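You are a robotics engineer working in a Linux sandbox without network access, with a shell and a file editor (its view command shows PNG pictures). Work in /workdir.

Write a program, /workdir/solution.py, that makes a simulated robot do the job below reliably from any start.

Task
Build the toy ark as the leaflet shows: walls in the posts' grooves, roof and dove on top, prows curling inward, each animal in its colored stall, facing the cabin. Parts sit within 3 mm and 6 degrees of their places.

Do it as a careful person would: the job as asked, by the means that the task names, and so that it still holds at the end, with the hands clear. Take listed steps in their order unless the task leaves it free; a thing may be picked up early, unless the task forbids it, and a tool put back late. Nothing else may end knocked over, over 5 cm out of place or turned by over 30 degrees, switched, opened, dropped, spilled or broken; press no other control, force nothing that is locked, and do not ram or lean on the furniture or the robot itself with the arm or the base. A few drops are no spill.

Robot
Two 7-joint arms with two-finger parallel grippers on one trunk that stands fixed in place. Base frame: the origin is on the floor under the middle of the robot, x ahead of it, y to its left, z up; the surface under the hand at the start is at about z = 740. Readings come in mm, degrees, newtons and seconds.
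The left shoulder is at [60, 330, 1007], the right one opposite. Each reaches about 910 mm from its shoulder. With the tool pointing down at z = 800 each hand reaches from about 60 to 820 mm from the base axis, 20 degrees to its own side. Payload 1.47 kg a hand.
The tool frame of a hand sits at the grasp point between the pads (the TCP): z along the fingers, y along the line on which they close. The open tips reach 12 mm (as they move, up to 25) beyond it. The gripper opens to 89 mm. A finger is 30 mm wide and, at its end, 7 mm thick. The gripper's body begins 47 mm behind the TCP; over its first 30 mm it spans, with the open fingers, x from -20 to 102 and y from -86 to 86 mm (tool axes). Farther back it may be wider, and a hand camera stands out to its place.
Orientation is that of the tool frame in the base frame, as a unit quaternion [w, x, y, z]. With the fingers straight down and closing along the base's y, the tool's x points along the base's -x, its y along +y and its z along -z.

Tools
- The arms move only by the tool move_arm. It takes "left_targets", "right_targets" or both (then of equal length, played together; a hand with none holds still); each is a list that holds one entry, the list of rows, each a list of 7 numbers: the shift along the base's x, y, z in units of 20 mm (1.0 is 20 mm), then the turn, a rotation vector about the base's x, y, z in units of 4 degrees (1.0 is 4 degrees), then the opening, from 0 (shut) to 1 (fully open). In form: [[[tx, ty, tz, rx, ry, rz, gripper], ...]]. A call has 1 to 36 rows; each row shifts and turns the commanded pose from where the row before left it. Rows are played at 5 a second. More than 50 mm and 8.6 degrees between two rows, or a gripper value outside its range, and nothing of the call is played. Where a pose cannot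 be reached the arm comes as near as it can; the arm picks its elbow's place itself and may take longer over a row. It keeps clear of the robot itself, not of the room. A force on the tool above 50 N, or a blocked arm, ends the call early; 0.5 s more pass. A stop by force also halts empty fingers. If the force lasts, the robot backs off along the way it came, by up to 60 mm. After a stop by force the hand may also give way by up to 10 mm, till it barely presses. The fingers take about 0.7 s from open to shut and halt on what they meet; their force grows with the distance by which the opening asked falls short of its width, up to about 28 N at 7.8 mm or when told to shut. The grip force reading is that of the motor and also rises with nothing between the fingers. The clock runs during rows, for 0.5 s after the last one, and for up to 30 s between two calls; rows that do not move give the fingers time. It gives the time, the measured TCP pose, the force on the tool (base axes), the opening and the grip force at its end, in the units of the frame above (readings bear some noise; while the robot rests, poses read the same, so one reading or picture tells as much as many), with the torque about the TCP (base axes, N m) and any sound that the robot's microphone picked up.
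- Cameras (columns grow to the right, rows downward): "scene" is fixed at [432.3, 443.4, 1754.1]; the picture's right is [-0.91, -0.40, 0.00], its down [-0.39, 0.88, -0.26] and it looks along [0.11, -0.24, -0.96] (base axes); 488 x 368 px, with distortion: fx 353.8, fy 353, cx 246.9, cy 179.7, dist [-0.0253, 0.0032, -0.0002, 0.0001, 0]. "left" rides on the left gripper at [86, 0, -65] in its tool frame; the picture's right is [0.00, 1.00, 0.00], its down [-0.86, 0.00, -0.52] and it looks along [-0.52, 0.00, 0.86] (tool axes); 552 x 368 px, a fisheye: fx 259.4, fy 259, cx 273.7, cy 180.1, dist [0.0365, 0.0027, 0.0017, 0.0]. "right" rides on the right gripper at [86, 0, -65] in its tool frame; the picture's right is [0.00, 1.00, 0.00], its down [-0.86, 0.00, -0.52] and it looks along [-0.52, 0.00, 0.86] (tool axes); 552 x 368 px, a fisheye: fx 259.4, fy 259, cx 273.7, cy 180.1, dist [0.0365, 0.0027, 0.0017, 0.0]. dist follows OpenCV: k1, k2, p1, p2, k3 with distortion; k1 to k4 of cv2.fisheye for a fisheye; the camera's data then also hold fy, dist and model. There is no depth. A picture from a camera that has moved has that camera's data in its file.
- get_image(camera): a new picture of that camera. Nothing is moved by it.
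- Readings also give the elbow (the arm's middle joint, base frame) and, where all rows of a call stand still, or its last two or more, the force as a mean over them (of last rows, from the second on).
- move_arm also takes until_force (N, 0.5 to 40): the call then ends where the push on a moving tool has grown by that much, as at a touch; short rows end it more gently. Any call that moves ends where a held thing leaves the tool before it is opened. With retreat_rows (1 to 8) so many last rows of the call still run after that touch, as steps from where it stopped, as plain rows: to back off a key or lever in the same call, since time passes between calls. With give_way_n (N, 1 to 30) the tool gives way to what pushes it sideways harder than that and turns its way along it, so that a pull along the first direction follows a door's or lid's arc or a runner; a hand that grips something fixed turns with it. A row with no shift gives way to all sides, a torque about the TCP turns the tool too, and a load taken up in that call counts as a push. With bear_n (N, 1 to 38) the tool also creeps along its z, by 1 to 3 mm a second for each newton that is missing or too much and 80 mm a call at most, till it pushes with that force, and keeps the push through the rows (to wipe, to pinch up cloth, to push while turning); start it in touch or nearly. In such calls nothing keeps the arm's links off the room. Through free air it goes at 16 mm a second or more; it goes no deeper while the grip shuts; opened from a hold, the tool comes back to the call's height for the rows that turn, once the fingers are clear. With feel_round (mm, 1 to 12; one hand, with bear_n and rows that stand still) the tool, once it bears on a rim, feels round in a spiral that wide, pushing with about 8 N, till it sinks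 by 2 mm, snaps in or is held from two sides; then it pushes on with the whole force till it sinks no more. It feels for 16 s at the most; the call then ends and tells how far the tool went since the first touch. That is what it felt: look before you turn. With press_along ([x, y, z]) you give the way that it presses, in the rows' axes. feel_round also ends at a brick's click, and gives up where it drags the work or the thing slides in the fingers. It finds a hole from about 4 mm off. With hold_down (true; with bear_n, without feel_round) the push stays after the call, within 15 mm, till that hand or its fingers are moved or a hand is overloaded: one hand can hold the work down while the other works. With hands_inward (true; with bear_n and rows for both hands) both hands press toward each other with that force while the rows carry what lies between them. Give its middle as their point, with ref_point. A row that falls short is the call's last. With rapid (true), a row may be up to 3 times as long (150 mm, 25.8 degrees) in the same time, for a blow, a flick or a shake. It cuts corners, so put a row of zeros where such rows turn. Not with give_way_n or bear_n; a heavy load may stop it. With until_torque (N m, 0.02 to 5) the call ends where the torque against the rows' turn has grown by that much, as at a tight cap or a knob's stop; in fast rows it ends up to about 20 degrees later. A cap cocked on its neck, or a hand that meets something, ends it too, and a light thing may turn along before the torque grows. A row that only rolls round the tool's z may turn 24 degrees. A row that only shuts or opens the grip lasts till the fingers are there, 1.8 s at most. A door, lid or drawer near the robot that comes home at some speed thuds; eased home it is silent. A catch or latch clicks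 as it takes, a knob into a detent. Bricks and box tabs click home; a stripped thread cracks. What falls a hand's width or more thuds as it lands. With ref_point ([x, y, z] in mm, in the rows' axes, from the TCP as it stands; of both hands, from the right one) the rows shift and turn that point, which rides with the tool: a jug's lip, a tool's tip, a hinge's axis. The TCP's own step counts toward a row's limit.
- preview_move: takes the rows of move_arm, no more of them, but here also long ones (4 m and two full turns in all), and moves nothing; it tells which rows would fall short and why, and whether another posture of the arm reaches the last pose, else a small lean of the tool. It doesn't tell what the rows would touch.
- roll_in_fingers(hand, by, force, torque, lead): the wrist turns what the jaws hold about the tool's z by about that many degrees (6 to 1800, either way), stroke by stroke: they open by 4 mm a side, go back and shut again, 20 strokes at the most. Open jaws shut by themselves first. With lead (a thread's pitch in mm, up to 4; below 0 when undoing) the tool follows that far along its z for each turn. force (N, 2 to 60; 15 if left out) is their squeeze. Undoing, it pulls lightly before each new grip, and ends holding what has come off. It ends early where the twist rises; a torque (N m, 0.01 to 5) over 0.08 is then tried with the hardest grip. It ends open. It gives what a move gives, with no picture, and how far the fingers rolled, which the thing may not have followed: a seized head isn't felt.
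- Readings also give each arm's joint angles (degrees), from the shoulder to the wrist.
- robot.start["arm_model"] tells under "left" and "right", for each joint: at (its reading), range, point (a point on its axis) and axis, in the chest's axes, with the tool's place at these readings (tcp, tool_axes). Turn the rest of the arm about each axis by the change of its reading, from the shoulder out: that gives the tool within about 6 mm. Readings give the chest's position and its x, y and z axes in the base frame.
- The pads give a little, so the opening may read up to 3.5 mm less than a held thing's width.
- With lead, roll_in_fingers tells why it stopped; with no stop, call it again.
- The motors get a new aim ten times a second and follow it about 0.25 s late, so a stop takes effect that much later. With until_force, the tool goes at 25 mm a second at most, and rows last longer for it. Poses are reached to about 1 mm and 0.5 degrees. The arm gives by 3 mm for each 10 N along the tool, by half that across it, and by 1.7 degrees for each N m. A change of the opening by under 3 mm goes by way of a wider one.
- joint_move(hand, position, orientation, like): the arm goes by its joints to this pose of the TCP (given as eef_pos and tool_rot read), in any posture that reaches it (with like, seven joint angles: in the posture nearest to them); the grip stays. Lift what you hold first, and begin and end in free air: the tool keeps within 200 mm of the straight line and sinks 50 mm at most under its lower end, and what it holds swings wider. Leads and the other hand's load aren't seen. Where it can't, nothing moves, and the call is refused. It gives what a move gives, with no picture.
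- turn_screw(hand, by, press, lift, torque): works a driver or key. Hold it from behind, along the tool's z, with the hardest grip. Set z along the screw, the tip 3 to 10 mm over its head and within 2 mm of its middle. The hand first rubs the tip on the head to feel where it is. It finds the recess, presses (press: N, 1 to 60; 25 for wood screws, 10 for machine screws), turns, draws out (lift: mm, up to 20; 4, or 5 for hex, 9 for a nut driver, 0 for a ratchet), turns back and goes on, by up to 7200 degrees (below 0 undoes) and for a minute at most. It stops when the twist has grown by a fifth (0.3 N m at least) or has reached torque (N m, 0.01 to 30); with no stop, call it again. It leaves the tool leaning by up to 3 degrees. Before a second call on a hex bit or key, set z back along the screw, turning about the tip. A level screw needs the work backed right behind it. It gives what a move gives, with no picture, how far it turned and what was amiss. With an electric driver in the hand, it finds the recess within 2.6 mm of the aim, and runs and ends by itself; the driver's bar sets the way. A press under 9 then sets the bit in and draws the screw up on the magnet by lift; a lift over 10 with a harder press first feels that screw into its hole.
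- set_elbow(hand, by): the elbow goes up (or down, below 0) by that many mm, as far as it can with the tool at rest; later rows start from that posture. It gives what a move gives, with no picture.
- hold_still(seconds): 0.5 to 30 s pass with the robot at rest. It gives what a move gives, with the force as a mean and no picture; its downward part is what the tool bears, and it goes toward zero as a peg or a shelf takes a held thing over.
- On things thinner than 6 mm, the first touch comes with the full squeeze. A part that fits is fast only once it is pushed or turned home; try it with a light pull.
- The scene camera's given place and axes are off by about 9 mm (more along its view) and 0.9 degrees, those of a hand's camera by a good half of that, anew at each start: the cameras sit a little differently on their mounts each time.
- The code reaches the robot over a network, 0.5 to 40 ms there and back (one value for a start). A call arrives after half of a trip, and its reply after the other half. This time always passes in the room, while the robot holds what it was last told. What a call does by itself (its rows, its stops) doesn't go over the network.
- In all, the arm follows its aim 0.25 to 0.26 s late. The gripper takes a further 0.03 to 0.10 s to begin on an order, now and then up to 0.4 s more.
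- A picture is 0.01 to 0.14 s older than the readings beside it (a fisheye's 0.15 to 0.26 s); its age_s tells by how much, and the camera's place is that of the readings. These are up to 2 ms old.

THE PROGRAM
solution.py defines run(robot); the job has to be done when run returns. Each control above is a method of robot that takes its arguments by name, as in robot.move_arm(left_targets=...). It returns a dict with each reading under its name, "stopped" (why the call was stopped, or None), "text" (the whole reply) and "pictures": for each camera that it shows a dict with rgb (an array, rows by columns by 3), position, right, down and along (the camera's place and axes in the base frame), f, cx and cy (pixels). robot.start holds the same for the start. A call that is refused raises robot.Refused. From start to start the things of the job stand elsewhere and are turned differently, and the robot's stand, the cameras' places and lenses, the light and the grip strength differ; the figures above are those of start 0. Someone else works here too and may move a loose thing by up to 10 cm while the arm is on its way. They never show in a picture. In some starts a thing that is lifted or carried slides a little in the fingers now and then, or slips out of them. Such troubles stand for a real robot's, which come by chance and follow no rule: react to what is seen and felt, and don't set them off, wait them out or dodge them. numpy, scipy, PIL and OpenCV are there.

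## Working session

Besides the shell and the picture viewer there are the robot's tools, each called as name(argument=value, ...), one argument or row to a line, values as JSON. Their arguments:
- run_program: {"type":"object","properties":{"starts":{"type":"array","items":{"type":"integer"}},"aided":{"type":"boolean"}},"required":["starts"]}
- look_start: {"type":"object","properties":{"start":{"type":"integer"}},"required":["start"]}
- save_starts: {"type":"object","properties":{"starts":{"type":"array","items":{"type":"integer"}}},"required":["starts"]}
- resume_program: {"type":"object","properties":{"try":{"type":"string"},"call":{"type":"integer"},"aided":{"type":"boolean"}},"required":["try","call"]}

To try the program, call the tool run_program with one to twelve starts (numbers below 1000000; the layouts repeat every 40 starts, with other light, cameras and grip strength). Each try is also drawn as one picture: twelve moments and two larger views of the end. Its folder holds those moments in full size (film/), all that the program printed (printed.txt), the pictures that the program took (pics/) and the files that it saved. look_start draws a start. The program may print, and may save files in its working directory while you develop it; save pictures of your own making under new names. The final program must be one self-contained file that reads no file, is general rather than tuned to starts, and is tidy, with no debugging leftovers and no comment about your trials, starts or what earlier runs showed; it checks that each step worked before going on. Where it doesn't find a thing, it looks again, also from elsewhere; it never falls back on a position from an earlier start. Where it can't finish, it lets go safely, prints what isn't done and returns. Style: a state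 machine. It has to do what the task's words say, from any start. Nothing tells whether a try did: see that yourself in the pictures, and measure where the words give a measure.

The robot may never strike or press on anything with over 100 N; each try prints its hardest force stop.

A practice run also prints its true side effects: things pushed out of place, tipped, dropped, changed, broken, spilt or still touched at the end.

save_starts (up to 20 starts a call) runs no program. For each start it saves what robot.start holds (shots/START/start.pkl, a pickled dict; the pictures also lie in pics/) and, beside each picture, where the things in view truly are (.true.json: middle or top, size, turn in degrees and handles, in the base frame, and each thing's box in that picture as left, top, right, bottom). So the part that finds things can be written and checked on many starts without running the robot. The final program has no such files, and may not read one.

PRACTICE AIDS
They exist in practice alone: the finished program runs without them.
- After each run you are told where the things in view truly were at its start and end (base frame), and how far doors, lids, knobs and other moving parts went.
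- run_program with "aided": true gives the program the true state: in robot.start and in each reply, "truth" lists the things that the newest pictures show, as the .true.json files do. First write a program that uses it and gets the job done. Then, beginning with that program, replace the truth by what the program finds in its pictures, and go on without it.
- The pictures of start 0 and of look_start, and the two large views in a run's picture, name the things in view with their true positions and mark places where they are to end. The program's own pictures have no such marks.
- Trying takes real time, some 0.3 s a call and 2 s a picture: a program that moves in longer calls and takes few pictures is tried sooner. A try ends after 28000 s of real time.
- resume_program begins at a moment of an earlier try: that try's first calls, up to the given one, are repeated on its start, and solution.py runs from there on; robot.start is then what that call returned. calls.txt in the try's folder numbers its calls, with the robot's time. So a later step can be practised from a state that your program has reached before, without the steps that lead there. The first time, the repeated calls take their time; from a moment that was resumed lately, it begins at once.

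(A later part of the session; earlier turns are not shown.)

```bash
cd /workdir; ls -la . src dev; wc -l src/*.py; cat src/a_geometry.py
```

```text
.:
total 48
drwxr-xr-x 10 agent agent 4096 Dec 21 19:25 .
drwxr-xr-x 22 root  root  4096 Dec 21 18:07 ..
drwxr-xr-x  2 agent agent 4096 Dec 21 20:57 dev
drwxr-xr-x  2 agent agent 4096 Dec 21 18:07 pics
drwxr-xr-x 31 agent agent 4096 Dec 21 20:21 runs
drwxr-xr-x 42 agent agent 4096 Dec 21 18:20 shots
-rw-r--r--  1 agent agent 7306 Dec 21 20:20 solution.py
drwxr-xr-x  2 agent agent 4096 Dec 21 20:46 src
drwxr-xr-x  3 agent agent 4096 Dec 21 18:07 start0
drwxr-xr-x  2 agent agent 4096 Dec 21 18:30 tools
drwxr-xr-x  2 agent agent 4096 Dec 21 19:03 view

dev:
total 1536
drwxr-xr-x  2 agent agent    4096 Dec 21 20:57 .
drwxr-xr-x 10 agent agent    4096 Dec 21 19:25 ..
-rw-r--r--  1 agent agent    3188 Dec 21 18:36 ba.py
-rw-r--r--  1 agent agent    1762 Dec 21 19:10 base.py
-rw-r--r--  1 agent agent    3413 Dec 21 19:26 cal.pkl
-rw-r--r--  1 agent agent    2552 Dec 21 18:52 cam.py
-rw-r--r--  1 agent agent 1149066 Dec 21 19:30 colours.pkl
-rw-r--r--  1 agent agent     535 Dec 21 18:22 e1.py
-rw-r--r--  1 agent agent    2691 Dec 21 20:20 e10.py
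-rw-r--r--  1 agent agent    1333 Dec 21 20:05 e11.py
-rw-r--r--  1 agent agent    1335 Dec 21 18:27 e2.py
-rw-r--r--  1 agent agent     704 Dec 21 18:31 e3.py
-rw-r--r--  1 agent agent    3215 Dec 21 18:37 e4.py
-rw-r--r--  1 agent agent     679 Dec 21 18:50 e5.py
-rw-r--r--  1 agent agent    2885 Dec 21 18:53 e6.py
-rw-r--r--  1 agent agent    2668 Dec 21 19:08 e7.py
-rw-r--r--  1 agent agent    2425 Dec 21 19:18 e8.py
-rw-r--r--  1 agent agent    2139 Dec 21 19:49 e9.py
-rw-r--r--  1 agent agent    6583 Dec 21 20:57 h.py
-rw-r--r--  1 agent agent    2853 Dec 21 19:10 kin.py
-rw-r--r--  1 agent agent    7149 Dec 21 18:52 lib.py
-rw-r--r--  1 agent agent    4180 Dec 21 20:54 scene0.pkl
-rw-r--r--  1 agent agent    2668 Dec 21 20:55 scene1.pkl
-rw-r--r--  1 agent agent    4344 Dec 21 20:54 scene11.pkl
-rw-r--r--  1 agent agent    4180 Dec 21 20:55 scene22.pkl
-rw-r--r--  1 agent agent    4006 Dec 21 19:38 scene26.pkl
-rw-r--r--  1 agent agent    4344 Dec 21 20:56 scene3.pkl
-rw-r--r--  1 agent agent    3186 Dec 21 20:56 scene30.pkl
-rw-r--r--  1 agent agent    4344 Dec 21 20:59 scene32.pkl
-rw-r--r--  1 agent agent    4339 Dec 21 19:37 scene35.pkl
-rw-r--r--  1 agent agent    3825 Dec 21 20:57 scene7.pkl
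-rw-r--r--  1 agent agent     736 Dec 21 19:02 side.py
-rw-r--r--  1 agent agent   30873 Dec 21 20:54 top0.pkl
-rw-r--r--  1 agent agent   30873 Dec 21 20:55 top1.pkl
-rw-r--r--  1 agent agent   30873 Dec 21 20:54 top11.pkl
-rw-r--r--  1 agent agent   30873 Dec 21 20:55 top22.pkl
-rw-r--r--  1 agent agent   30873 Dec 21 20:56 top3.pkl
-rw-r--r--  1 agent agent   30873 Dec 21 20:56 top30.pkl
-rw-r--r--  1 agent agent   30873 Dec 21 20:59 top32.pkl
-rw-r--r--  1 agent agent   30873 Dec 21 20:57 top7.pkl

src:
total 60
drwxr-xr-x  2 agent agent  4096 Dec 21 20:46 .
drwxr-xr-x 10 agent agent  4096 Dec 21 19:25 ..
-rw-r--r--  1 agent agent 10552 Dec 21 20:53 a_geometry.py
-rw-r--r--  1 agent agent  7652 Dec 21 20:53 b_models.py
-rw-r--r--  1 agent agent 15597 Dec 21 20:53 c_vision.py
-rw-r--r--  1 agent agent  6814 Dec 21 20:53 d_scene.py
-rw-r--r--  1 agent agent  6613 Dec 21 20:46 e_arm.py
  235 src/a_geometry.py
  133 src/b_models.py
  307 src/c_vision.py
  121 src/d_scene.py
  130 src/e_arm.py
  926 total
import itertools
from functools import cached_property, lru_cache

import cv2
import numpy as np
from scipy.spatial import ConvexHull, cKDTree
from scipy.spatial.transform import Rotation

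X, Y, Z = np.eye(3)


# ------------------------------------------------------------------ poses and solids

def shift(*step):
    pose = np.eye(4)
    pose[:3, 3] = np.hstack(step)
    return pose


def turn(axis, degrees=1.0):
    pose = np.eye(4)
    pose[:3, :3] = cv2.Rodrigues(np.radians(degrees) * np.asarray(axis, float))[0]
    return pose


def flat(x, y, z, yaw):
    return shift(x, y, z) @ turn(Z, yaw)


def inverse(pose):
    return np.linalg.inv(pose)


def carry(pose, points):
    return np.asarray(points, float) @ pose[:3, :3].T + pose[:3, 3]


def heading(direction):
    return np.degrees(np.arctan2(direction[1], direction[0]))


def twist(start, end):
    """Rotation vector, in degrees and base axes, from one pose to another."""
    return Rotation.from_matrix(end[:3, :3] @ start[:3, :3].T).as_rotvec(degrees=True)


def length(vectors):
    return np.sqrt(np.sum(np.square(vectors), axis=-1))


def unit(vectors):
    return vectors / (length(vectors)[..., None] + 1e-12)


def oblong(x, y, long, wide):
    return [(x + a * long / 2, y + b * wide / 2) for a, b in ((-1, -1), (1, -1), (1, 1), (-1, 1))]


def circle(x, y, radius, corners=12):
    angles = np.arange(corners) * 2 * np.pi / corners
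    return np.c_[x + radius * np.cos(angles), y + radius * np.sin(angles)]


class Prism:
    """A polygon, with holes if any, drawn out along one axis and painted in one colour."""

    def __init__(self, paint, axis, low, high, outline, holes=()):
        self.paint, self.low, self.high = paint, low, high
        self.axes = {"x": np.array([Y, Z, X]), "y": np.array([X, Z, Y]), "z": np.eye(3)}[axis]
        loops = []
        for index, loop in enumerate([outline, *holes]):
            loop = np.array(loop, float)
            anticlockwise = cv2.contourArea(loop.astype("f4"), oriented=True) > 0
            loops.append(loop if anticlockwise == (index == 0) else loop[::-1])
        self.corners = np.vstack(loops)
        self.sides = np.vstack([np.roll(loop, -1, 0) - loop for loop in loops])
        self.before = np.vstack([loop - np.roll(loop, 1, 0) for loop in loops])
        self.normals = unit(self.sides)[:, ::-1] * [1, -1]
        self.bounds = np.array([[*self.corners.min(0), low], [*self.corners.max(0), high]])

    def covers(self, points):
        across, up = points[:, :1] - self.corners[:, 0], points[:, 1:2] - self.corners[:, 1]
        spans = (up < 0) != (up < self.sides[:, 1])
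        ahead = (across * self.sides[:, 1] < up * self.sides[:, 0]) == (self.sides[:, 1] > 0)
        return (spans & ahead).sum(1) % 2 == 1

    def distance(self, points):
        """Signed distance of points from the surface, below zero inside."""
        points = points @ self.axes.T
        offset = points[:, None, :2] - self.corners
        along = np.clip((offset * self.sides).sum(2) / (self.sides ** 2).sum(1), 0, 1)
        rim = length(offset - along[..., None] * self.sides).min(1) * np.where(self.covers(points), -1, 1)
        cap = np.maximum(self.low - points[:, 2], points[:, 2] - self.high)
        return np.hypot(np.maximum(rim, 0), np.maximum(cap, 0)) + np.minimum(np.maximum(rim, cap), 0)

    def range(self, eye, rays):
        """How far each ray goes before it meets the prism."""
        eye, rays = self.axes @ eye, rays @ self.axes.T + 1e-9
        found = np.full(len(rays), np.inf)
        first, second = (self.bounds[0] - eye) / rays, (self.bounds[1] - eye) / rays
        enter, leave = np.minimum(first, second).max(1), np.maximum(first, second).min(1)
        near = np.flatnonzero((enter <= leave) & (leave > 0))
        if not len(near):
            return found
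        rays = rays[near]
        offset = eye[:2] - self.corners
        height = (offset * self.normals).sum(1)
        front = height > 0
        sides = self.sides[front] / (self.sides[front] ** 2).sum(1)[:, None]
        reach = -height[front] / (rays[:, :2] @ self.normals[front].T)
        along = (offset[front] * sides).sum(1) + reach * (rays[:, :2] @ sides.T)
        level = eye[2] + reach * rays[:, 2:]
        met = (reach > 0) & (along >= 0) & (along <= 1) & (level >= self.low) & (level <= self.high)
        found[near] = np.where(met, reach, np.inf).min(1, initial=np.inf)
        if not self.low <= eye[2] <= self.high:
            reach = (np.clip(eye[2], self.low, self.high) - eye[2]) / rays[:, 2]
            met = (reach > 0) & self.covers(eye + reach[:, None] * rays)
            found[near[met]] = reach[met]
        return found

    def edges(self, step):
        """Rows of point, direction and the normals of both faces, along all outward edges."""
        def spread(size):
            count = max(1, int(size / step + 0.43))
            return (np.arange(count) + 0.5) / count

        rows = []
        for corner, side, before, normal in zip(self.corners, self.sides, self.before, self.normals):
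            for part, (level, cap) in itertools.product(spread(length(side)), ((self.low, -Z), (self.high, Z))):
                rows.append([[*corner + part * side, level], [*unit(side), 0], [*normal, 0], cap])
            if unit(before) @ normal > 0.55:
                for part in spread(self.high - self.low):
                    level = self.low + part * (self.high - self.low)
                    rows.append([[*corner, level], Z, [*normal, 0], [*unit(before)[::-1] * [1, -1], 0]])
        return np.array(rows) @ self.axes

    def skin(self, step):
        """Rows of point and normal, spread over all faces."""
        def spread(low, high):
            count = max(1, round((high - low) / step))
            return low + (np.arange(count) + 0.5) * (high - low) / count

        grid = np.array(list(itertools.product(spread(*self.bounds[:, 0]), spread(*self.bounds[:, 1]))))
        rows = [[[*point, level], cap] for point in grid[self.covers(grid)]
                for level, cap in ((self.low, -Z), (self.high, Z))]
        for corner, side, normal in zip(self.corners, self.sides, self.normals):
            rows += [[[*corner + along * unit(side), level], [*normal, 0]]
                     for along in spread(0, length(side)) for level in spread(self.low, self.high)]
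        return np.array(rows) @ self.axes


def block(paint, x, y, z):
    return Prism(paint, "z", *z, oblong(np.mean(x), np.mean(y), x[1] - x[0], y[1] - y[0]))


class Solid:
    """Prisms that move as one."""

    def __init__(self, prisms):
        self.prisms = prisms
        bounds = np.vstack([prism.bounds @ prism.axes for prism in prisms])
        self.bounds = np.array([bounds.min(0), bounds.max(0)])
        self.middle = self.bounds.mean(0)
        self.radius = length(self.bounds[1] - self.middle)

    def distance(self, points, limit=1e3):
        """Signed distance of points from the solid, no greater than the limit."""
        found = np.full(len(points), float(limit))
        for prism in self.prisms:
            low, high = prism.bounds @ prism.axes
            near = ((points > low - limit) & (points < high + limit)).all(1)
            if near.any():
                found[near] = np.minimum(found[near], prism.distance(points[near]))
        return found

    def cast(self, pose, eye, rays):
        """How far rays from the eye go before they meet the solid at this pose."""
        ranges, offset = np.full(len(rays), np.inf), carry(pose, self.middle) - eye
        near = np.flatnonzero(offset @ offset - (rays @ offset) ** 2 < self.radius ** 2)
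        if len(near):
            eye, rays = (eye - pose[:3, 3]) @ pose[:3, :3], rays[near] @ pose[:3, :3]
            ranges[near] = np.min([prism.range(eye, rays) for prism in self.prisms], 0)
        return ranges


class Model(Solid):
    """A solid with the sample points by which it is recognised, measured and avoided."""

    def __init__(self, name, prisms, step, turns=(0, 180)):
        super().__init__(prisms)
        self.name, self.turns = name, turns
        edges = np.vstack([prism.edges(step) for prism in prisms])
        self.edges = edges[self.distance(edges[:, 0] + 0.1 * (edges[:, 2] + edges[:, 3]), 1) > 0]
        skins = [prism.skin(1.6 * step) for prism in prisms]
        paints = np.concatenate([[prism.paint] * len(skin) for prism, skin in zip(prisms, skins)])
        skin = np.vstack(skins)
        bare = self.distance(skin[:, 0] + 0.02 * skin[:, 1], 1) > 0
        self.skin, self.skin_paints = skin[bare], paints[bare]
        self.cloud = np.vstack([self.edges[:, 0], self.skin[:, 0]])
        self.paint = np.bincount(self.skin_paints).argmax()

    @cached_property
    def probes(self):
        """A few skin samples with their paints, and weights by which small patches of paint count too."""
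        chosen, weights = [], []
        for paint in np.unique(self.skin_paints):
            index = np.flatnonzero(self.skin_paints == paint)
            share = np.sqrt(len(index) / len(self.skin))
            index = np.random.default_rng(0).permutation(index)[:int(8 + 110 * share ** 2)]
            chosen += list(index)
            weights += [share / len(index)] * len(index)
        return self.skin[chosen], self.skin_paints[chosen], np.array(weights)

    @cached_property
    def mass_centre(self):
        grid = np.stack(np.meshgrid(*(np.linspace(*ends, 21)[1::2] for ends in self.bounds.T)), -1).reshape(-1, 3)
        return grid[self.distance(grid, 1) < 0].mean(0)

    @cached_property
    def rests(self):
        """The poses in which it can stay on a level surface, its middle above the origin; upright first."""
        points = np.vstack([np.c_[prism.corners, np.full(len(prism.corners), level)] @ prism.axes
                            for prism in self.prisms for level in (prism.low, prism.high)])
        planes, downs = ConvexHull(points).equations, [-Z]
        for plane in planes[np.argsort(-planes @ [*self.mass_centre, 1])]:
            foot = self.mass_centre - plane[:3] * (plane @ [*self.mass_centre, 1])
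            if (planes @ [*foot, 1]).max() < 0.01 and max(plane[:3] @ down for down in downs) < 0.98:
                downs.append(plane[:3])
        rests = []
        for down in downs:
            axis = np.cross(down, -Z) if abs(down[2]) < 0.9999 else Y
            rest = turn(unit(axis), np.degrees(np.arccos(-down[2])))
            rests.append(shift(-carry(rest, self.middle)[:2], -carry(rest, points)[:, 2].min()) @ rest)
        return rests
```

```bash
cd /workdir; cat src/b_models.py src/c_vision.py
```

```text
# ------------------------------------------------------------------ the toy

TABLE, WOOD, BROWN, CREAM, RED, ORANGE, YELLOW, GREY, WHITE, GREEN, BLUE, BLACK = range(12)

DECK = 54.0
STALL_DEPTH, POST_DEPTH, PROW_DEPTH = 6.5, 14.0, 14.0
POST_SOCKETS = [(55, 36, 0), (-55, 36, 90), (-55, -36, 180), (55, -36, -90)]
STALLS = {"elephant": (96, GREY), "giraffe": (-96, YELLOW), "lion": (144, ORANGE), "sheep": (-144, WHITE)}
STALL_ROW, PROW_END = 21.0, 182.0
RACK_SLOTS = [(-57, 62), (-19, 100), (19, 62), (57, 100)]
HOLDER_SLOTS = [(-58, 16), (0, 9.5), (58, 16)]
SLOT_FLOOR, SLOT_DEPTH = 6.0, 14.0


def decal(paint, thickness, outline):
    return Prism(paint, "y", -thickness / 2 - 0.05, thickness / 2 + 0.05, outline)


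def hull_model(beam=(72, 71.5, 70.2, 68, 64.6, 58.9, 51, 40.1, 25.8, 7.7), stall=(41.2, 17.2), socket=(21, 15)):
    half = np.c_[[0, 30, 60, 80, 100, 120, 140, 160, 180, 200], beam]
    half = np.vstack([half[:0:-1] * [-1, 1], half])
    outline = np.vstack([half, half[::-1] * [1, -1]])
    floors = [(paint, STALL_DEPTH, oblong(x, y, *stall))
              for x, paint in STALLS.values() for y in (-STALL_ROW, STALL_ROW)]
    floors += [(BROWN, POST_DEPTH, oblong(x, y, socket[0], socket[0])) for x, y, _ in POST_SOCKETS]
    floors += [(BROWN, PROW_DEPTH, oblong(x, 0, socket[1], socket[1])) for x in (-PROW_END, PROW_END)]
    prisms = [Prism(WOOD, "z", 0, DECK, outline, [hole for _, _, hole in floors])]
    prisms += [Prism(paint, "z", 0, DECK - depth, hole) for paint, depth, hole in floors]
    model = Model("hull", prisms, 5)
    model.edges = model.edges[model.edges[:, 0, 2] > DECK - STALL_DEPTH - 0.1]
    upward = model.skin[:, 1, 2] > 0.5
    model.skin, model.skin_paints = model.skin[upward], model.skin_paints[upward]
    return model


def post_model(groove=7.2, depth=5, foot=14):
    g, d = groove / 2, depth - 10
    notched = [(10, 10), (-10, 10), (-10, g), (d, g), (d, -g), (-10, -g), (-10, -10),
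               (-g, -10), (-g, d), (g, d), (g, -10), (10, -10)]
    return Model("post", [block(BROWN, (-10, 10), (-10, 10), (0, foot)), Prism(BROWN, "z", foot, 86, notched)], 3,
                 (0, 90, 180, 270))


def wall_model(name, long, paint, pictures):
    prisms = [block(CREAM, (-long / 2, long / 2), (-3, 3), (0, 71))]
    return Model(name, prisms + [decal(paint, 6, outline) for outline in pictures], 4, (0,))


def animal_model(name, outline, spots=()):
    prisms = [block(GREEN, (-20, 20), (-8, 8), (0, 8)), Prism(STALLS[name][1], "y", -7, 7, outline)]
    return Model(name, prisms + [decal(BROWN, 14, spot) for spot in spots], 2.5)


def roof_model(ridge=138, long=138, eave=(52, 10, 13), shoulder=35, plug=(44, 31), hole=8.5):
    wide, under, over = eave
    section = [(-wide, under), (wide, under), (wide, over), (8, shoulder), (-8, shoulder), (-wide, over)]
    return Model("roof", [Prism(RED, "x", -long / 2, long / 2, section),
                          Prism(BROWN, "z", shoulder, 50, oblong(0, 0, ridge, 16), [oblong(0, 0, hole, hole)]),
                          block(WOOD, (-plug[0], plug[0]), (-plug[1], plug[1]), (0, under))], 4, (0,))


def stand_model(name, long, wide, slots, boards=()):
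    plate = Prism(WOOD, "z", 0, SLOT_FLOOR + SLOT_DEPTH, oblong(0, 0, long, wide), [oblong(*slot) for slot in slots])
    return Model(name, [plate] + [Prism(CREAM, "z", SLOT_FLOOR, 77, oblong(*board)) for board in boards], 5)


def leaflet_model():
    """The leaning sheet; the bare table before it is part of what it is known by."""
    model = Model("leaflet", [Prism(WHITE, "y", -208, 208, [(0, 0), (4, 0), (142, 268), (138, 268)])], 8)
    sheet = model.skin[(model.skin[:, 1, 0] < 0) & (model.skin[:, 0, 2] < 70)]
    apron = np.array([[(x, y, 0), Z] for x in (-8, -20) for y in range(-200, 201, 20)] +
                     [[(x, y, 0), Z] for x in (2, 10, 18) for y in (-235, -220, 220, 235)])
    model.skin, model.skin_paints = np.vstack([sheet, apron]), np.repeat([WHITE, TABLE], [len(sheet), len(apron)])
    return model


GIRAFFE = [(-17, 8), (-11.5, 8), (-10.2, 27), (0, 27), (2, 8), (7.2, 8), (8, 36), (13, 65), (21, 63.5), (22, 67.5),
           (14.5, 74), (13.5, 80), (11, 80), (10.3, 74), (7.3, 72), (-1.3, 43), (-14.5, 39), (-17.5, 35)]
LION = [(-19, 8), (-13.4, 8), (-12, 17.5), (1, 17.5), (1.5, 8), (8.4, 8), (9, 20), (14.2, 23), (16, 27), (21, 29),
        (21.3, 33.5), (18.3, 38), (14.2, 43), (5.7, 44.5), (0, 40), (-1.5, 33), (-17.2, 32), (-19.7, 27)]
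ELEPHANT = [(-19.7, 8), (-11, 8), (-10.5, 18), (-3, 18), (-2.5, 8), (6.3, 8), (6.5, 28), (12, 30), (14.7, 27),
            (16.7, 14), (20.7, 14.5), (22, 30), (20, 42.5), (13, 48), (-1, 45), (-12, 45.5), (-18, 40), (-20.3, 32)]
SHEEP = [(-14, 8), (-9, 8), (-8.7, 16), (2.7, 16), (3, 8), (8, 8), (8.7, 18), (11.4, 24), (18.5, 24.5), (21.4, 29),
         (17.4, 36.5), (10.4, 38), (7, 35), (-3.6, 36.5), (-13.6, 34.5), (-18.7, 28.5), (-17, 20), (-14, 18)]
DOVE = [(-4, 22), (5, 22), (11, 27), (13, 33), (18, 35), (14, 36.5), (10, 40), (5, 38.5), (3, 35), (-1, 46),
        (-10, 50), (-8, 34.5), (-19.5, 35.5), (-16.5, 27.5)]
PROW = [(-7, 0), (7, 0), (7, 16), (8.3, 28), (13.6, 43.5), (14.4, 58), (9.6, 66.5), (1, 68.7), (-5.6, 64.5),
        (-6, 57), (0, 54.5), (1, 45), (-4.2, 29), (-7, 16)]
DOOR = [(-14, 1), (14, 1), *circle(0, 39, 14)[:7]]

MODELS = {model.name: model for model in (
    hull_model(), leaflet_model(), post_model(), roof_model(),
    wall_model("door wall", 98, GREEN, [DOOR]),
    wall_model("window wall", 98, BLUE, [circle(-20, 48, 9), circle(20, 48, 9)]),
    wall_model("end wall", 60, BLUE, [circle(0, 48, 9)]),
    animal_model("giraffe", GIRAFFE), animal_model("lion", LION, [circle(7.5, 32.5, 9)]),
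    animal_model("elephant", ELEPHANT), animal_model("sheep", SHEEP),
    Model("dove", [Prism(WHITE, "y", -6, 6, DOVE), Prism(BROWN, "z", 0, 22, circle(0, 0, 3.7))], 2.5),
    Model("prow", [Prism(BROWN, "y", -7, 7, PROW)], 2.5),
    stand_model("rack", 125, 143, [(0, y, long, 7.5) for y, long in RACK_SLOTS]),
    stand_model("full rack", 125, 143, [], [(0, y, long - 2, 6) for y, long in RACK_SLOTS]),
    stand_model("holder", 160, 40, [(x, 0, wide, wide) for x, wide in HOLDER_SLOTS]))}


# ------------------------------------------------------------------ the hand

FULL_OPENING = 89.0
NOMINAL_MOUNT = shift(86, 0, -65)
NOMINAL_MOUNT[:3, :3] = np.array([[0, 1, 0], [-0.8558, 0, -0.5174], [-0.5174, 0, 0.8558]]).T


def fingertip(width):
    """How far the fingertips stand beyond the TCP at this opening."""
    return float(np.interp(width, [0, 13, 27, 45, 67, 89], [24.4, 25.1, 25.1, 23.6, 19.6, 12.4]))


@lru_cache(None)
def hand_solid(width, with_camera=True):
    """Fingers, linkage, body and wrist in the tool frame."""
    pad, tip = width / 2, fingertip(width)
    elbow_y, elbow_z = np.interp(width, [13, 44, 89], [60, 73, 86]), np.interp(width, [13, 44, 89], [-37, -44, -60])
    prisms = [block(BLACK, (-28, 37), (-56, 56), (-100, -45)), block(BLACK, (-46, 46), (-56, 56), (-290, -100))]
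    link = np.array([(pad + 3, tip - 40), (pad + 18, tip - 40), (elbow_y, elbow_z), (elbow_y, -85), (12, -85), (12, -47)])
    for side in (-1, 1):
        prisms += [block(BLACK, (-15.5, 15.5), sorted(side * np.array([pad, pad + 7.5])), (tip - 42, tip)),
                   block(BLACK, (-10, 10), sorted(side * np.array([pad + 7.5, pad + 13])), (tip - 42, tip - 9)),
                   Prism(BLACK, "x", -16, 16, link * [side, 1])]
    if with_camera:
        prisms += [block(BLACK, (-61, -28), (-22, 22), (-124, -80)), block(BLACK, (70, 116), (-23, 23), (-102, -53)),
                   block(BLACK, (36, 75), (-14, 14), (-130, -80))]
    return Solid(prisms)


# ------------------------------------------------------------------ pictures

# Each paint beside the table's, in log colour: red against green, blue against both, the slant and the two
# spreads of its cloud, and its darkest and brightest shade.
PAINTS = np.array([
    (-0.005, 0.005, 0.0, 0.018, 0.028, -0.8, 0.3),
    (0.255, -0.32, -0.43, 0.02, 0.055, -0.9, 0.35),
    (0.40, -0.45, -0.5, 0.06, 0.14, -2.0, -0.2),
    (0.168, -0.213, -0.46, 0.02, 0.07, -1.0, 0.45),
    (0.89, -0.41, -0.9, 0.08, 0.09, -1.3, -0.1),
    (0.66, -0.98, -0.32, 0.05, 0.18, -1.2, -0.05),
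    (0.28, -1.14, -0.08, 0.04, 0.22, -1.2, 0.1),
    (0.026, 0.125, 0.0, 0.024, 0.035, -1.05, 0.15),
    (0.09, 0.015, 0.0, 0.022, 0.045, -0.6, 0.55),
    (-0.22, -0.305, 0.35, 0.06, 0.09, -1.9, -0.45),
    (-0.33, 0.5, -1.07, 0.05, 0.16, -1.2, -0.3)])
TINTS = np.array([(1, -1, 0), (-0.5, -0.5, 1), (1 / 3, 1 / 3, 1 / 3)], "f4")


class Camera:
    """A hand camera's mount, and how it renders the toy's paints."""

    def __init__(self):
        self.mount = NOMINAL_MOUNT
        self.evidence = None

    def learn_colours(self, samples):
        """From pixels that are mostly table, rate every colour for each paint: 1 is it, -1 is the table."""
        logs = np.log(samples + 8.0)
        tints = logs @ TINTS.T
        unclipped = tints[samples.max(1) <= max(248, np.percentile(samples.max(1), 5)), :2]
        tint = np.percentile(unclipped, [25, 60], axis=0).diagonal()
        for radius in (0.1, 0.05, 0.03):
            near = length(unclipped - tint) < radius
            tint = np.median(unclipped[near], 0) if near.any() else tint
        table = np.linalg.solve(TINTS, [*tint, 0])
        table += np.median(logs[(length(tints[:, :2] - tint) < 0.06) | (samples.min(1) > 215), 2]) - table[2]
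        colours = np.indices((64, 64, 64), "f4").reshape(3, -1).T * 4 + 1.5
        logs, clipped = (np.log(colours + 8) - table).astype("f4"), colours > 248
        grain = 1.6 / (colours.mean(1) + 8)
        likeness = []
        for red, blue, slant, narrow, wide, darkest, brightest in PAINTS.astype("f4"):
            paint = np.linalg.solve(TINTS, [red, blue, 0]).astype("f4")
            shade = (((logs - paint) * ~clipped).sum(1) + 0.01 * brightest) / ((~clipped).sum(1) + 0.01)
            a, b, shade = TINTS @ np.where(clipped, np.maximum(logs, paint + shade[:, None]), logs).T
            far = (a - red - slant * (b - blue)) ** 2 / (narrow ** 2 + grain ** 2)
            far += (b - blue) ** 2 / (wide ** 2 + grain ** 2) + ((shade - shade.clip(darkest, brightest)) / 0.12) ** 2
            likeness.append(1 / (1 + (far / 6) ** 2))
        self.evidence = np.array([like - likeness[TABLE] for like in likeness], "f2")
        self.evidence[TABLE] = likeness[TABLE] - np.max(likeness[1:], 0)


class Thing:
    def __init__(self, name, pose=None):
        self.name, self.model, self.pose = name, MODELS[name], pose

    @property
    def middle(self):
        return carry(self.pose, self.model.middle)


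class View:
    """A picture from a hand's fisheye camera, with the place that it was taken from."""

    def __init__(self, picture, tool, width, camera):
        self.rgb = np.ascontiguousarray(picture["rgb"], "u1")
        self.focal = np.array([picture["f"], picture["fy"]])
        self.centre = np.array([picture["cx"], picture["cy"]])
        self.lens = np.r_[picture["dist"][3::-1], 1]
        self.size = np.array(self.rgb.shape[1::-1])
        self.tool, self.hand, self.camera = tool, hand_solid(round(width), False), camera

    @property
    def pose(self):
        return self.tool @ self.camera.mount

    @property
    def eye(self):
        return self.pose[:3, 3]

    def project(self, points):
        pose = self.pose
        local = (points - pose[:3, 3]) @ pose[:3, :3]
        radius = np.hypot(local[..., 0], local[..., 1]) + 1e-9
        angle = np.arctan2(radius, local[..., 2])
        bent = angle * np.polyval(self.lens, angle ** 2)
        return local[..., :2] * (bent / radius)[..., None] * self.focal + self.centre

    def inside(self, pixels):
        return ((pixels > 3) & (pixels < self.size - 4)).all(-1) & (length(pixels - self.centre) < 280)

    def shows(self, points, things, slack=1.0):
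        """Which points lie in the picture with neither the hand nor one of the things before them."""
        seen = self.inside(self.project(points))
        for solid, pose in [(self.hand, self.tool)] + [(thing.model, thing.pose) for thing in things]:
            rays = points[seen] - self.eye
            seen[seen] = solid.cast(pose, self.eye, unit(rays)) >= length(rays) - slack
        return seen

    @cached_property
    def codes(self):
        return (cv2.GaussianBlur(self.rgb, (3, 3), 0.5) // 4).astype("i4") @ np.array([4096, 64, 1], "i4")

    def evidence(self, pixels, paints):
        column, row = np.moveaxis(np.clip(pixels + 0.5, 0, self.size - 1).astype(int), -1, 0)
        return self.camera.evidence[paints, self.codes[row, column]].astype("f4")

    def colours(self, pixels):
        pixels = pixels.astype("f4")
        return cv2.remap(self.rgb, pixels[..., 0], pixels[..., 1], cv2.INTER_CUBIC).astype("f4")


def match_edges(view, thing, others, span):
    """Look for the thing's edges within span pixels of where its pose puts them.

    Gives rows of point, normal, offset along the normal in mm and pixels per mm, the index of each
    row's edge sample, and the number of edges that ought to show.
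    """
    model, pose, eye = thing.model, thing.pose, view.eye
    points = carry(pose, model.edges[:, 0])
    along, first, second = (model.edges[:, 1:] @ pose[:3, :3].T).transpose(1, 0, 2)
    rays = unit(points - eye)
    facing = np.minimum((first * rays).sum(1), (second * rays).sum(1)) < -0.05
    index = np.flatnonzero(facing & (np.abs((along * rays).sum(1)) < 0.97))
    index = index[view.shows(points[index], [thing, *others], 0.6)]
    if not len(index):
        return np.zeros((0, 8)), index, 0
    points, normals = points[index], unit(np.cross(along[index], rays[index]))
    pixels = view.project(points)
    across = view.project(points + normals) - pixels
    scale = length(across)
    steps = np.arange(-span - 1.5, span + 1.6, 0.5)
    lines = pixels[:, None] + steps[:, None] * unit(across)[:, None]
    profile = view.colours(lines)
    slope = length(profile[:, 2:] - profile[:, :-2])
    left, peak, right = slope[:, 1:-3], slope[:, 2:-2], slope[:, 3:-1]
    merit = np.minimum(peak, 40) * ((peak >= left) & (peak > right) & (peak > 5)) / (1 + (steps[3:-3] / span) ** 2)
    rows, best = np.arange(len(index)), merit.argmax(1)
    left, peak, right = left[rows, best], peak[rows, best], right[rows, best]
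    offset = steps[3:-3][best] + 0.25 * (left - right) / (left - 2 * peak + right - 1e-6)
    found = merit[rows, best] > 0
    return np.c_[points, normals, offset / scale, scale][found], index[found], len(index)


def solve(jacobian, offsets, spread, drift, noise):
    """Robust linear least squares in pixels, with a prior of the given spread about zero drift."""
    step = np.zeros(len(spread))
    for softness in (3, 2, 1.4, 1, 1):
        weights = 1 / (1 + ((offsets - jacobian @ step) / (softness * noise)) ** 2) ** 2
        weighted = jacobian.T * weights / (2 * noise) ** 2
        information = weighted @ jacobian + np.diag(1 / spread ** 2)
        step = np.linalg.solve(information, weighted @ offsets - drift / spread ** 2)
    return step, information


def levers(matches, frame):
    """Pixels that each matched edge moves per mm along, and per degree about, the frame's axes."""
    points, normals = matches[:, :3] - frame[:3, 3], matches[:, 3:6]
    return np.c_[normals @ frame[:3, :3], np.radians(np.cross(points, normals)) @ frame[:3, :3]] * matches[:, 7:]


def nudge(step):
    return shift(step[:3]) @ turn(step[3:])


def refine(thing, views, others, spread, frame=None, spans=(4, 2.5, 1.5, 1.5)):
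    """Fit the thing's pose to its edges; spread says how free it is along and about the frame's axes."""
    frame = shift(thing.pose[:3, 3]) if frame is None else frame
    spread, drift = np.array(spread, float), np.zeros(6)
    for span in spans:
        found = [match_edges(view, thing, others, span) for view in views]
        matches = np.vstack([rows for rows, _, _ in found])
        jacobian, offsets = levers(matches, frame), matches[:, 6] * matches[:, 7]
        step, information = solve(jacobian, offsets, spread, drift, 0.4 * span)
        thing.pose = frame @ nudge(step) @ inverse(frame) @ thing.pose
        drift += step
    share = (np.abs(offsets - jacobian @ step) < 0.7).sum() / max(sum(count for _, _, count in found), 1)
    return share, np.sqrt(np.diag(np.linalg.inv(information)))


def calibrate(hull, views, others, spans):
    """Fit the hull's pose and the mounts of the hand cameras together to the edges of the deck."""
    cameras = list({id(view.camera): view.camera for view in views}.values())
    spread = np.r_[20, 20, 3, 0.02, 0.02, 5, np.tile([8, 8, 12, 1, 1, 1], len(cameras))]
    drift = np.zeros(len(spread))
    for span in spans:
        frame, jacobians, offsets, expected = shift(hull.pose[:3, 3]), [], [], 0
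        for view in views:
            matches, _, count = match_edges(view, hull, others, span)
            jacobian = np.zeros((len(matches), len(spread)))
            column = 6 + 6 * cameras.index(view.camera)
            jacobian[:, :6], jacobian[:, column:column + 6] = levers(matches, frame), -levers(matches, view.pose)
            jacobians.append(jacobian)
            offsets.append(matches[:, 6] * matches[:, 7])
            expected += count
        jacobian, offsets = np.vstack(jacobians), np.concatenate(offsets)
        step, _ = solve(jacobian, offsets, spread, drift, 0.4 * span)
        hull.pose = frame @ nudge(step[:6]) @ inverse(frame) @ hull.pose
        for camera, change in zip(cameras, step[6:].reshape(-1, 6)):
            camera.mount = camera.mount @ nudge(change)
        drift += step
    return (np.abs(offsets - jacobian @ step) < 0.7).sum() / max(expected, 1)


def support(model, poses, views):
    """For each pose, how far the pictures show the model's paints where it puts them (1) or bare table (-1)."""
    probes, paints, weights = model.probes
    points = probes[:, 0] @ poses[:, :3, :3].transpose(0, 2, 1) + poses[:, None, :3, 3]
    normals = probes[:, 1] @ poses[:, :3, :3].transpose(0, 2, 1)
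    total, mass = np.zeros(len(poses)), np.full(len(poses), 1e-6)
    for view in views:
        pixels = view.project(points)
        weight = np.maximum((normals * unit(view.eye - points)).sum(2), 0) * weights * view.inside(pixels)
        total += (weight * view.evidence(pixels, paints)).sum(1)
        mass += weight.sum(1)
    return total / mass


def likeness(thing, views, others):
    """How far the views show the thing's paints on it and not around it, and the share of it that they show."""
    model, (probes, paints, weights) = thing.model, thing.model.probes
    points, normals = carry(thing.pose, probes[:, 0]), probes[:, 1] @ thing.pose[:3, :3].T
    halo = carry(thing.pose, model.edges[::3, 0] + 3 * unit(model.edges[::3, 2] + model.edges[::3, 3]))
    total, mass, whole, spill = 0.0, 1e-6, 1e-6, [0.0]
    for view in views:
        weight = np.maximum((normals * unit(view.eye - points)).sum(1), 0) * weights
        seen = weight > 0
        seen[seen] = view.shows(points[seen], [thing, *others])
        total += weight[seen] @ view.evidence(view.project(points[seen]), paints[seen])
        mass, whole = mass + weight[seen].sum(), whole + weight.sum()
        bare = view.shows(halo, [thing, *others], -np.inf)
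        spill.extend(view.evidence(view.project(halo[bare]), model.paint).clip(0))
    return total / mass - np.mean(spill), mass / whole


def moved(pose, pivot, steps):
    """The pose after each step of x, y and yaw about an upright through the pivot."""
    steps = np.array(steps, float)
    moves = np.tile(np.eye(4), (len(steps), 1, 1))
    moves[:, :3, :3] = Rotation.from_euler("z", steps[:, 2:], degrees=True).as_matrix()
    moves[:, :3, 3] = pivot - moves[:, :3, :3] @ pivot + steps * [1, 1, 0]
    return moves @ pose


def climb(model, pose, views, stride, swing, rounds=5):
    """Slide and turn a pose on its level towards the best support."""
    pattern = np.array(list(itertools.product((0, -1, 1), repeat=3))) * [stride, stride, swing]
    for _ in range(rounds):
        poses = moved(pose, carry(pose, model.middle), pattern)
        scores = support(model, poses, views)
        pose, pattern = poses[scores.argmax()], pattern * 0.65
    return scores.max(), pose


def guesses(model, rests, seed, views):
    """Likely poses of the model resting about the seed, as pairs of support and pose, the best first."""
    stride, found = model.radius / 7, []
    for rest in rests:
        for quarter in range(0, 360, 90):
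            steps = itertools.product((-stride, 0, stride), (-stride, 0, stride), range(quarter, quarter + 90, 15))
            poses = moved(shift(seed) @ rest, seed, list(steps))
            scores = support(model, poses, views)
            found.append((scores.max(), poses[scores.argmax()]))
    found.sort(key=lambda guess: -guess[0])
    found = [climb(model, pose, views, 0.6 * stride, 7) for score, pose in found[:2 + 2 * len(rests)]
             if score > max(found[0][0] - 0.2, 0.05)]
    found.sort(key=lambda guess: -guess[0])
    return [guess for guess in found[:1 + len(rests) // 2] if guess[0] > found[0][0] - 0.1]


def best_views(views, middle, radius, others, count):
    """The nearest views that show most of a ball about the middle."""
    points = middle + np.array([(0, 0, 0), (1, 0, 0), (-1, 0, 0), (0, 1, 0), (0, -1, 0), (0, 0, 0.5)]) * radius / 2
    rated = [(view.shows(points, others, radius / 2).mean(), view) for view in views]
    rated = [(length(view.eye - middle) / seen ** 2, view) for seen, view in rated if seen > 0.45]
    return [view for _, view in sorted(rated, key=lambda pair: pair[0])[:count]]


class Layer:
    """A level grid over the work area, and where each picture shows its cells."""

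    STEP, CORNER, SHAPE = 5.0, np.array([380.0, -560.0]), (128, 240)

    def __init__(self, views, height, hiding):
        cells = np.indices(self.SHAPE).reshape(2, -1).T * self.STEP + self.CORNER
        self.points, self.seen = np.c_[cells, np.full(len(cells), height)], []
        for view in views:
            index = np.flatnonzero(length(self.points - view.eye) < 560)
            index = index[view.shows(self.points[index], hiding)]
            weights = (250 / length(self.points[index] - view.eye)) ** 2
            self.seen.append((view, index, view.project(self.points[index]), weights))

    def evidence(self, paint):
        total, mass = np.zeros(len(self.points)), np.full(len(self.points), 0.15)
        for view, index, pixels, weights in self.seen:
            total[index] += weights * view.evidence(pixels, paint)
            mass[index] += weights
        return (total / mass).reshape(self.SHAPE)

    def peaks(self, paint, size, allowed):
        """The allowed cells where the paint makes a blob of about this size, the clearest first."""
        evidence = self.evidence(paint).clip(-0.3)
        near, around = (cv2.GaussianBlur(evidence, (0, 0), size * share / self.STEP) for share in (0.2, 0.7))
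        score = near - around.clip(0)
        index = np.flatnonzero((score >= cv2.dilate(score, np.ones((5, 5)))) & (score > 0.03) & allowed)
        return self.points[index[np.argsort(-score.flat[index])]]
```

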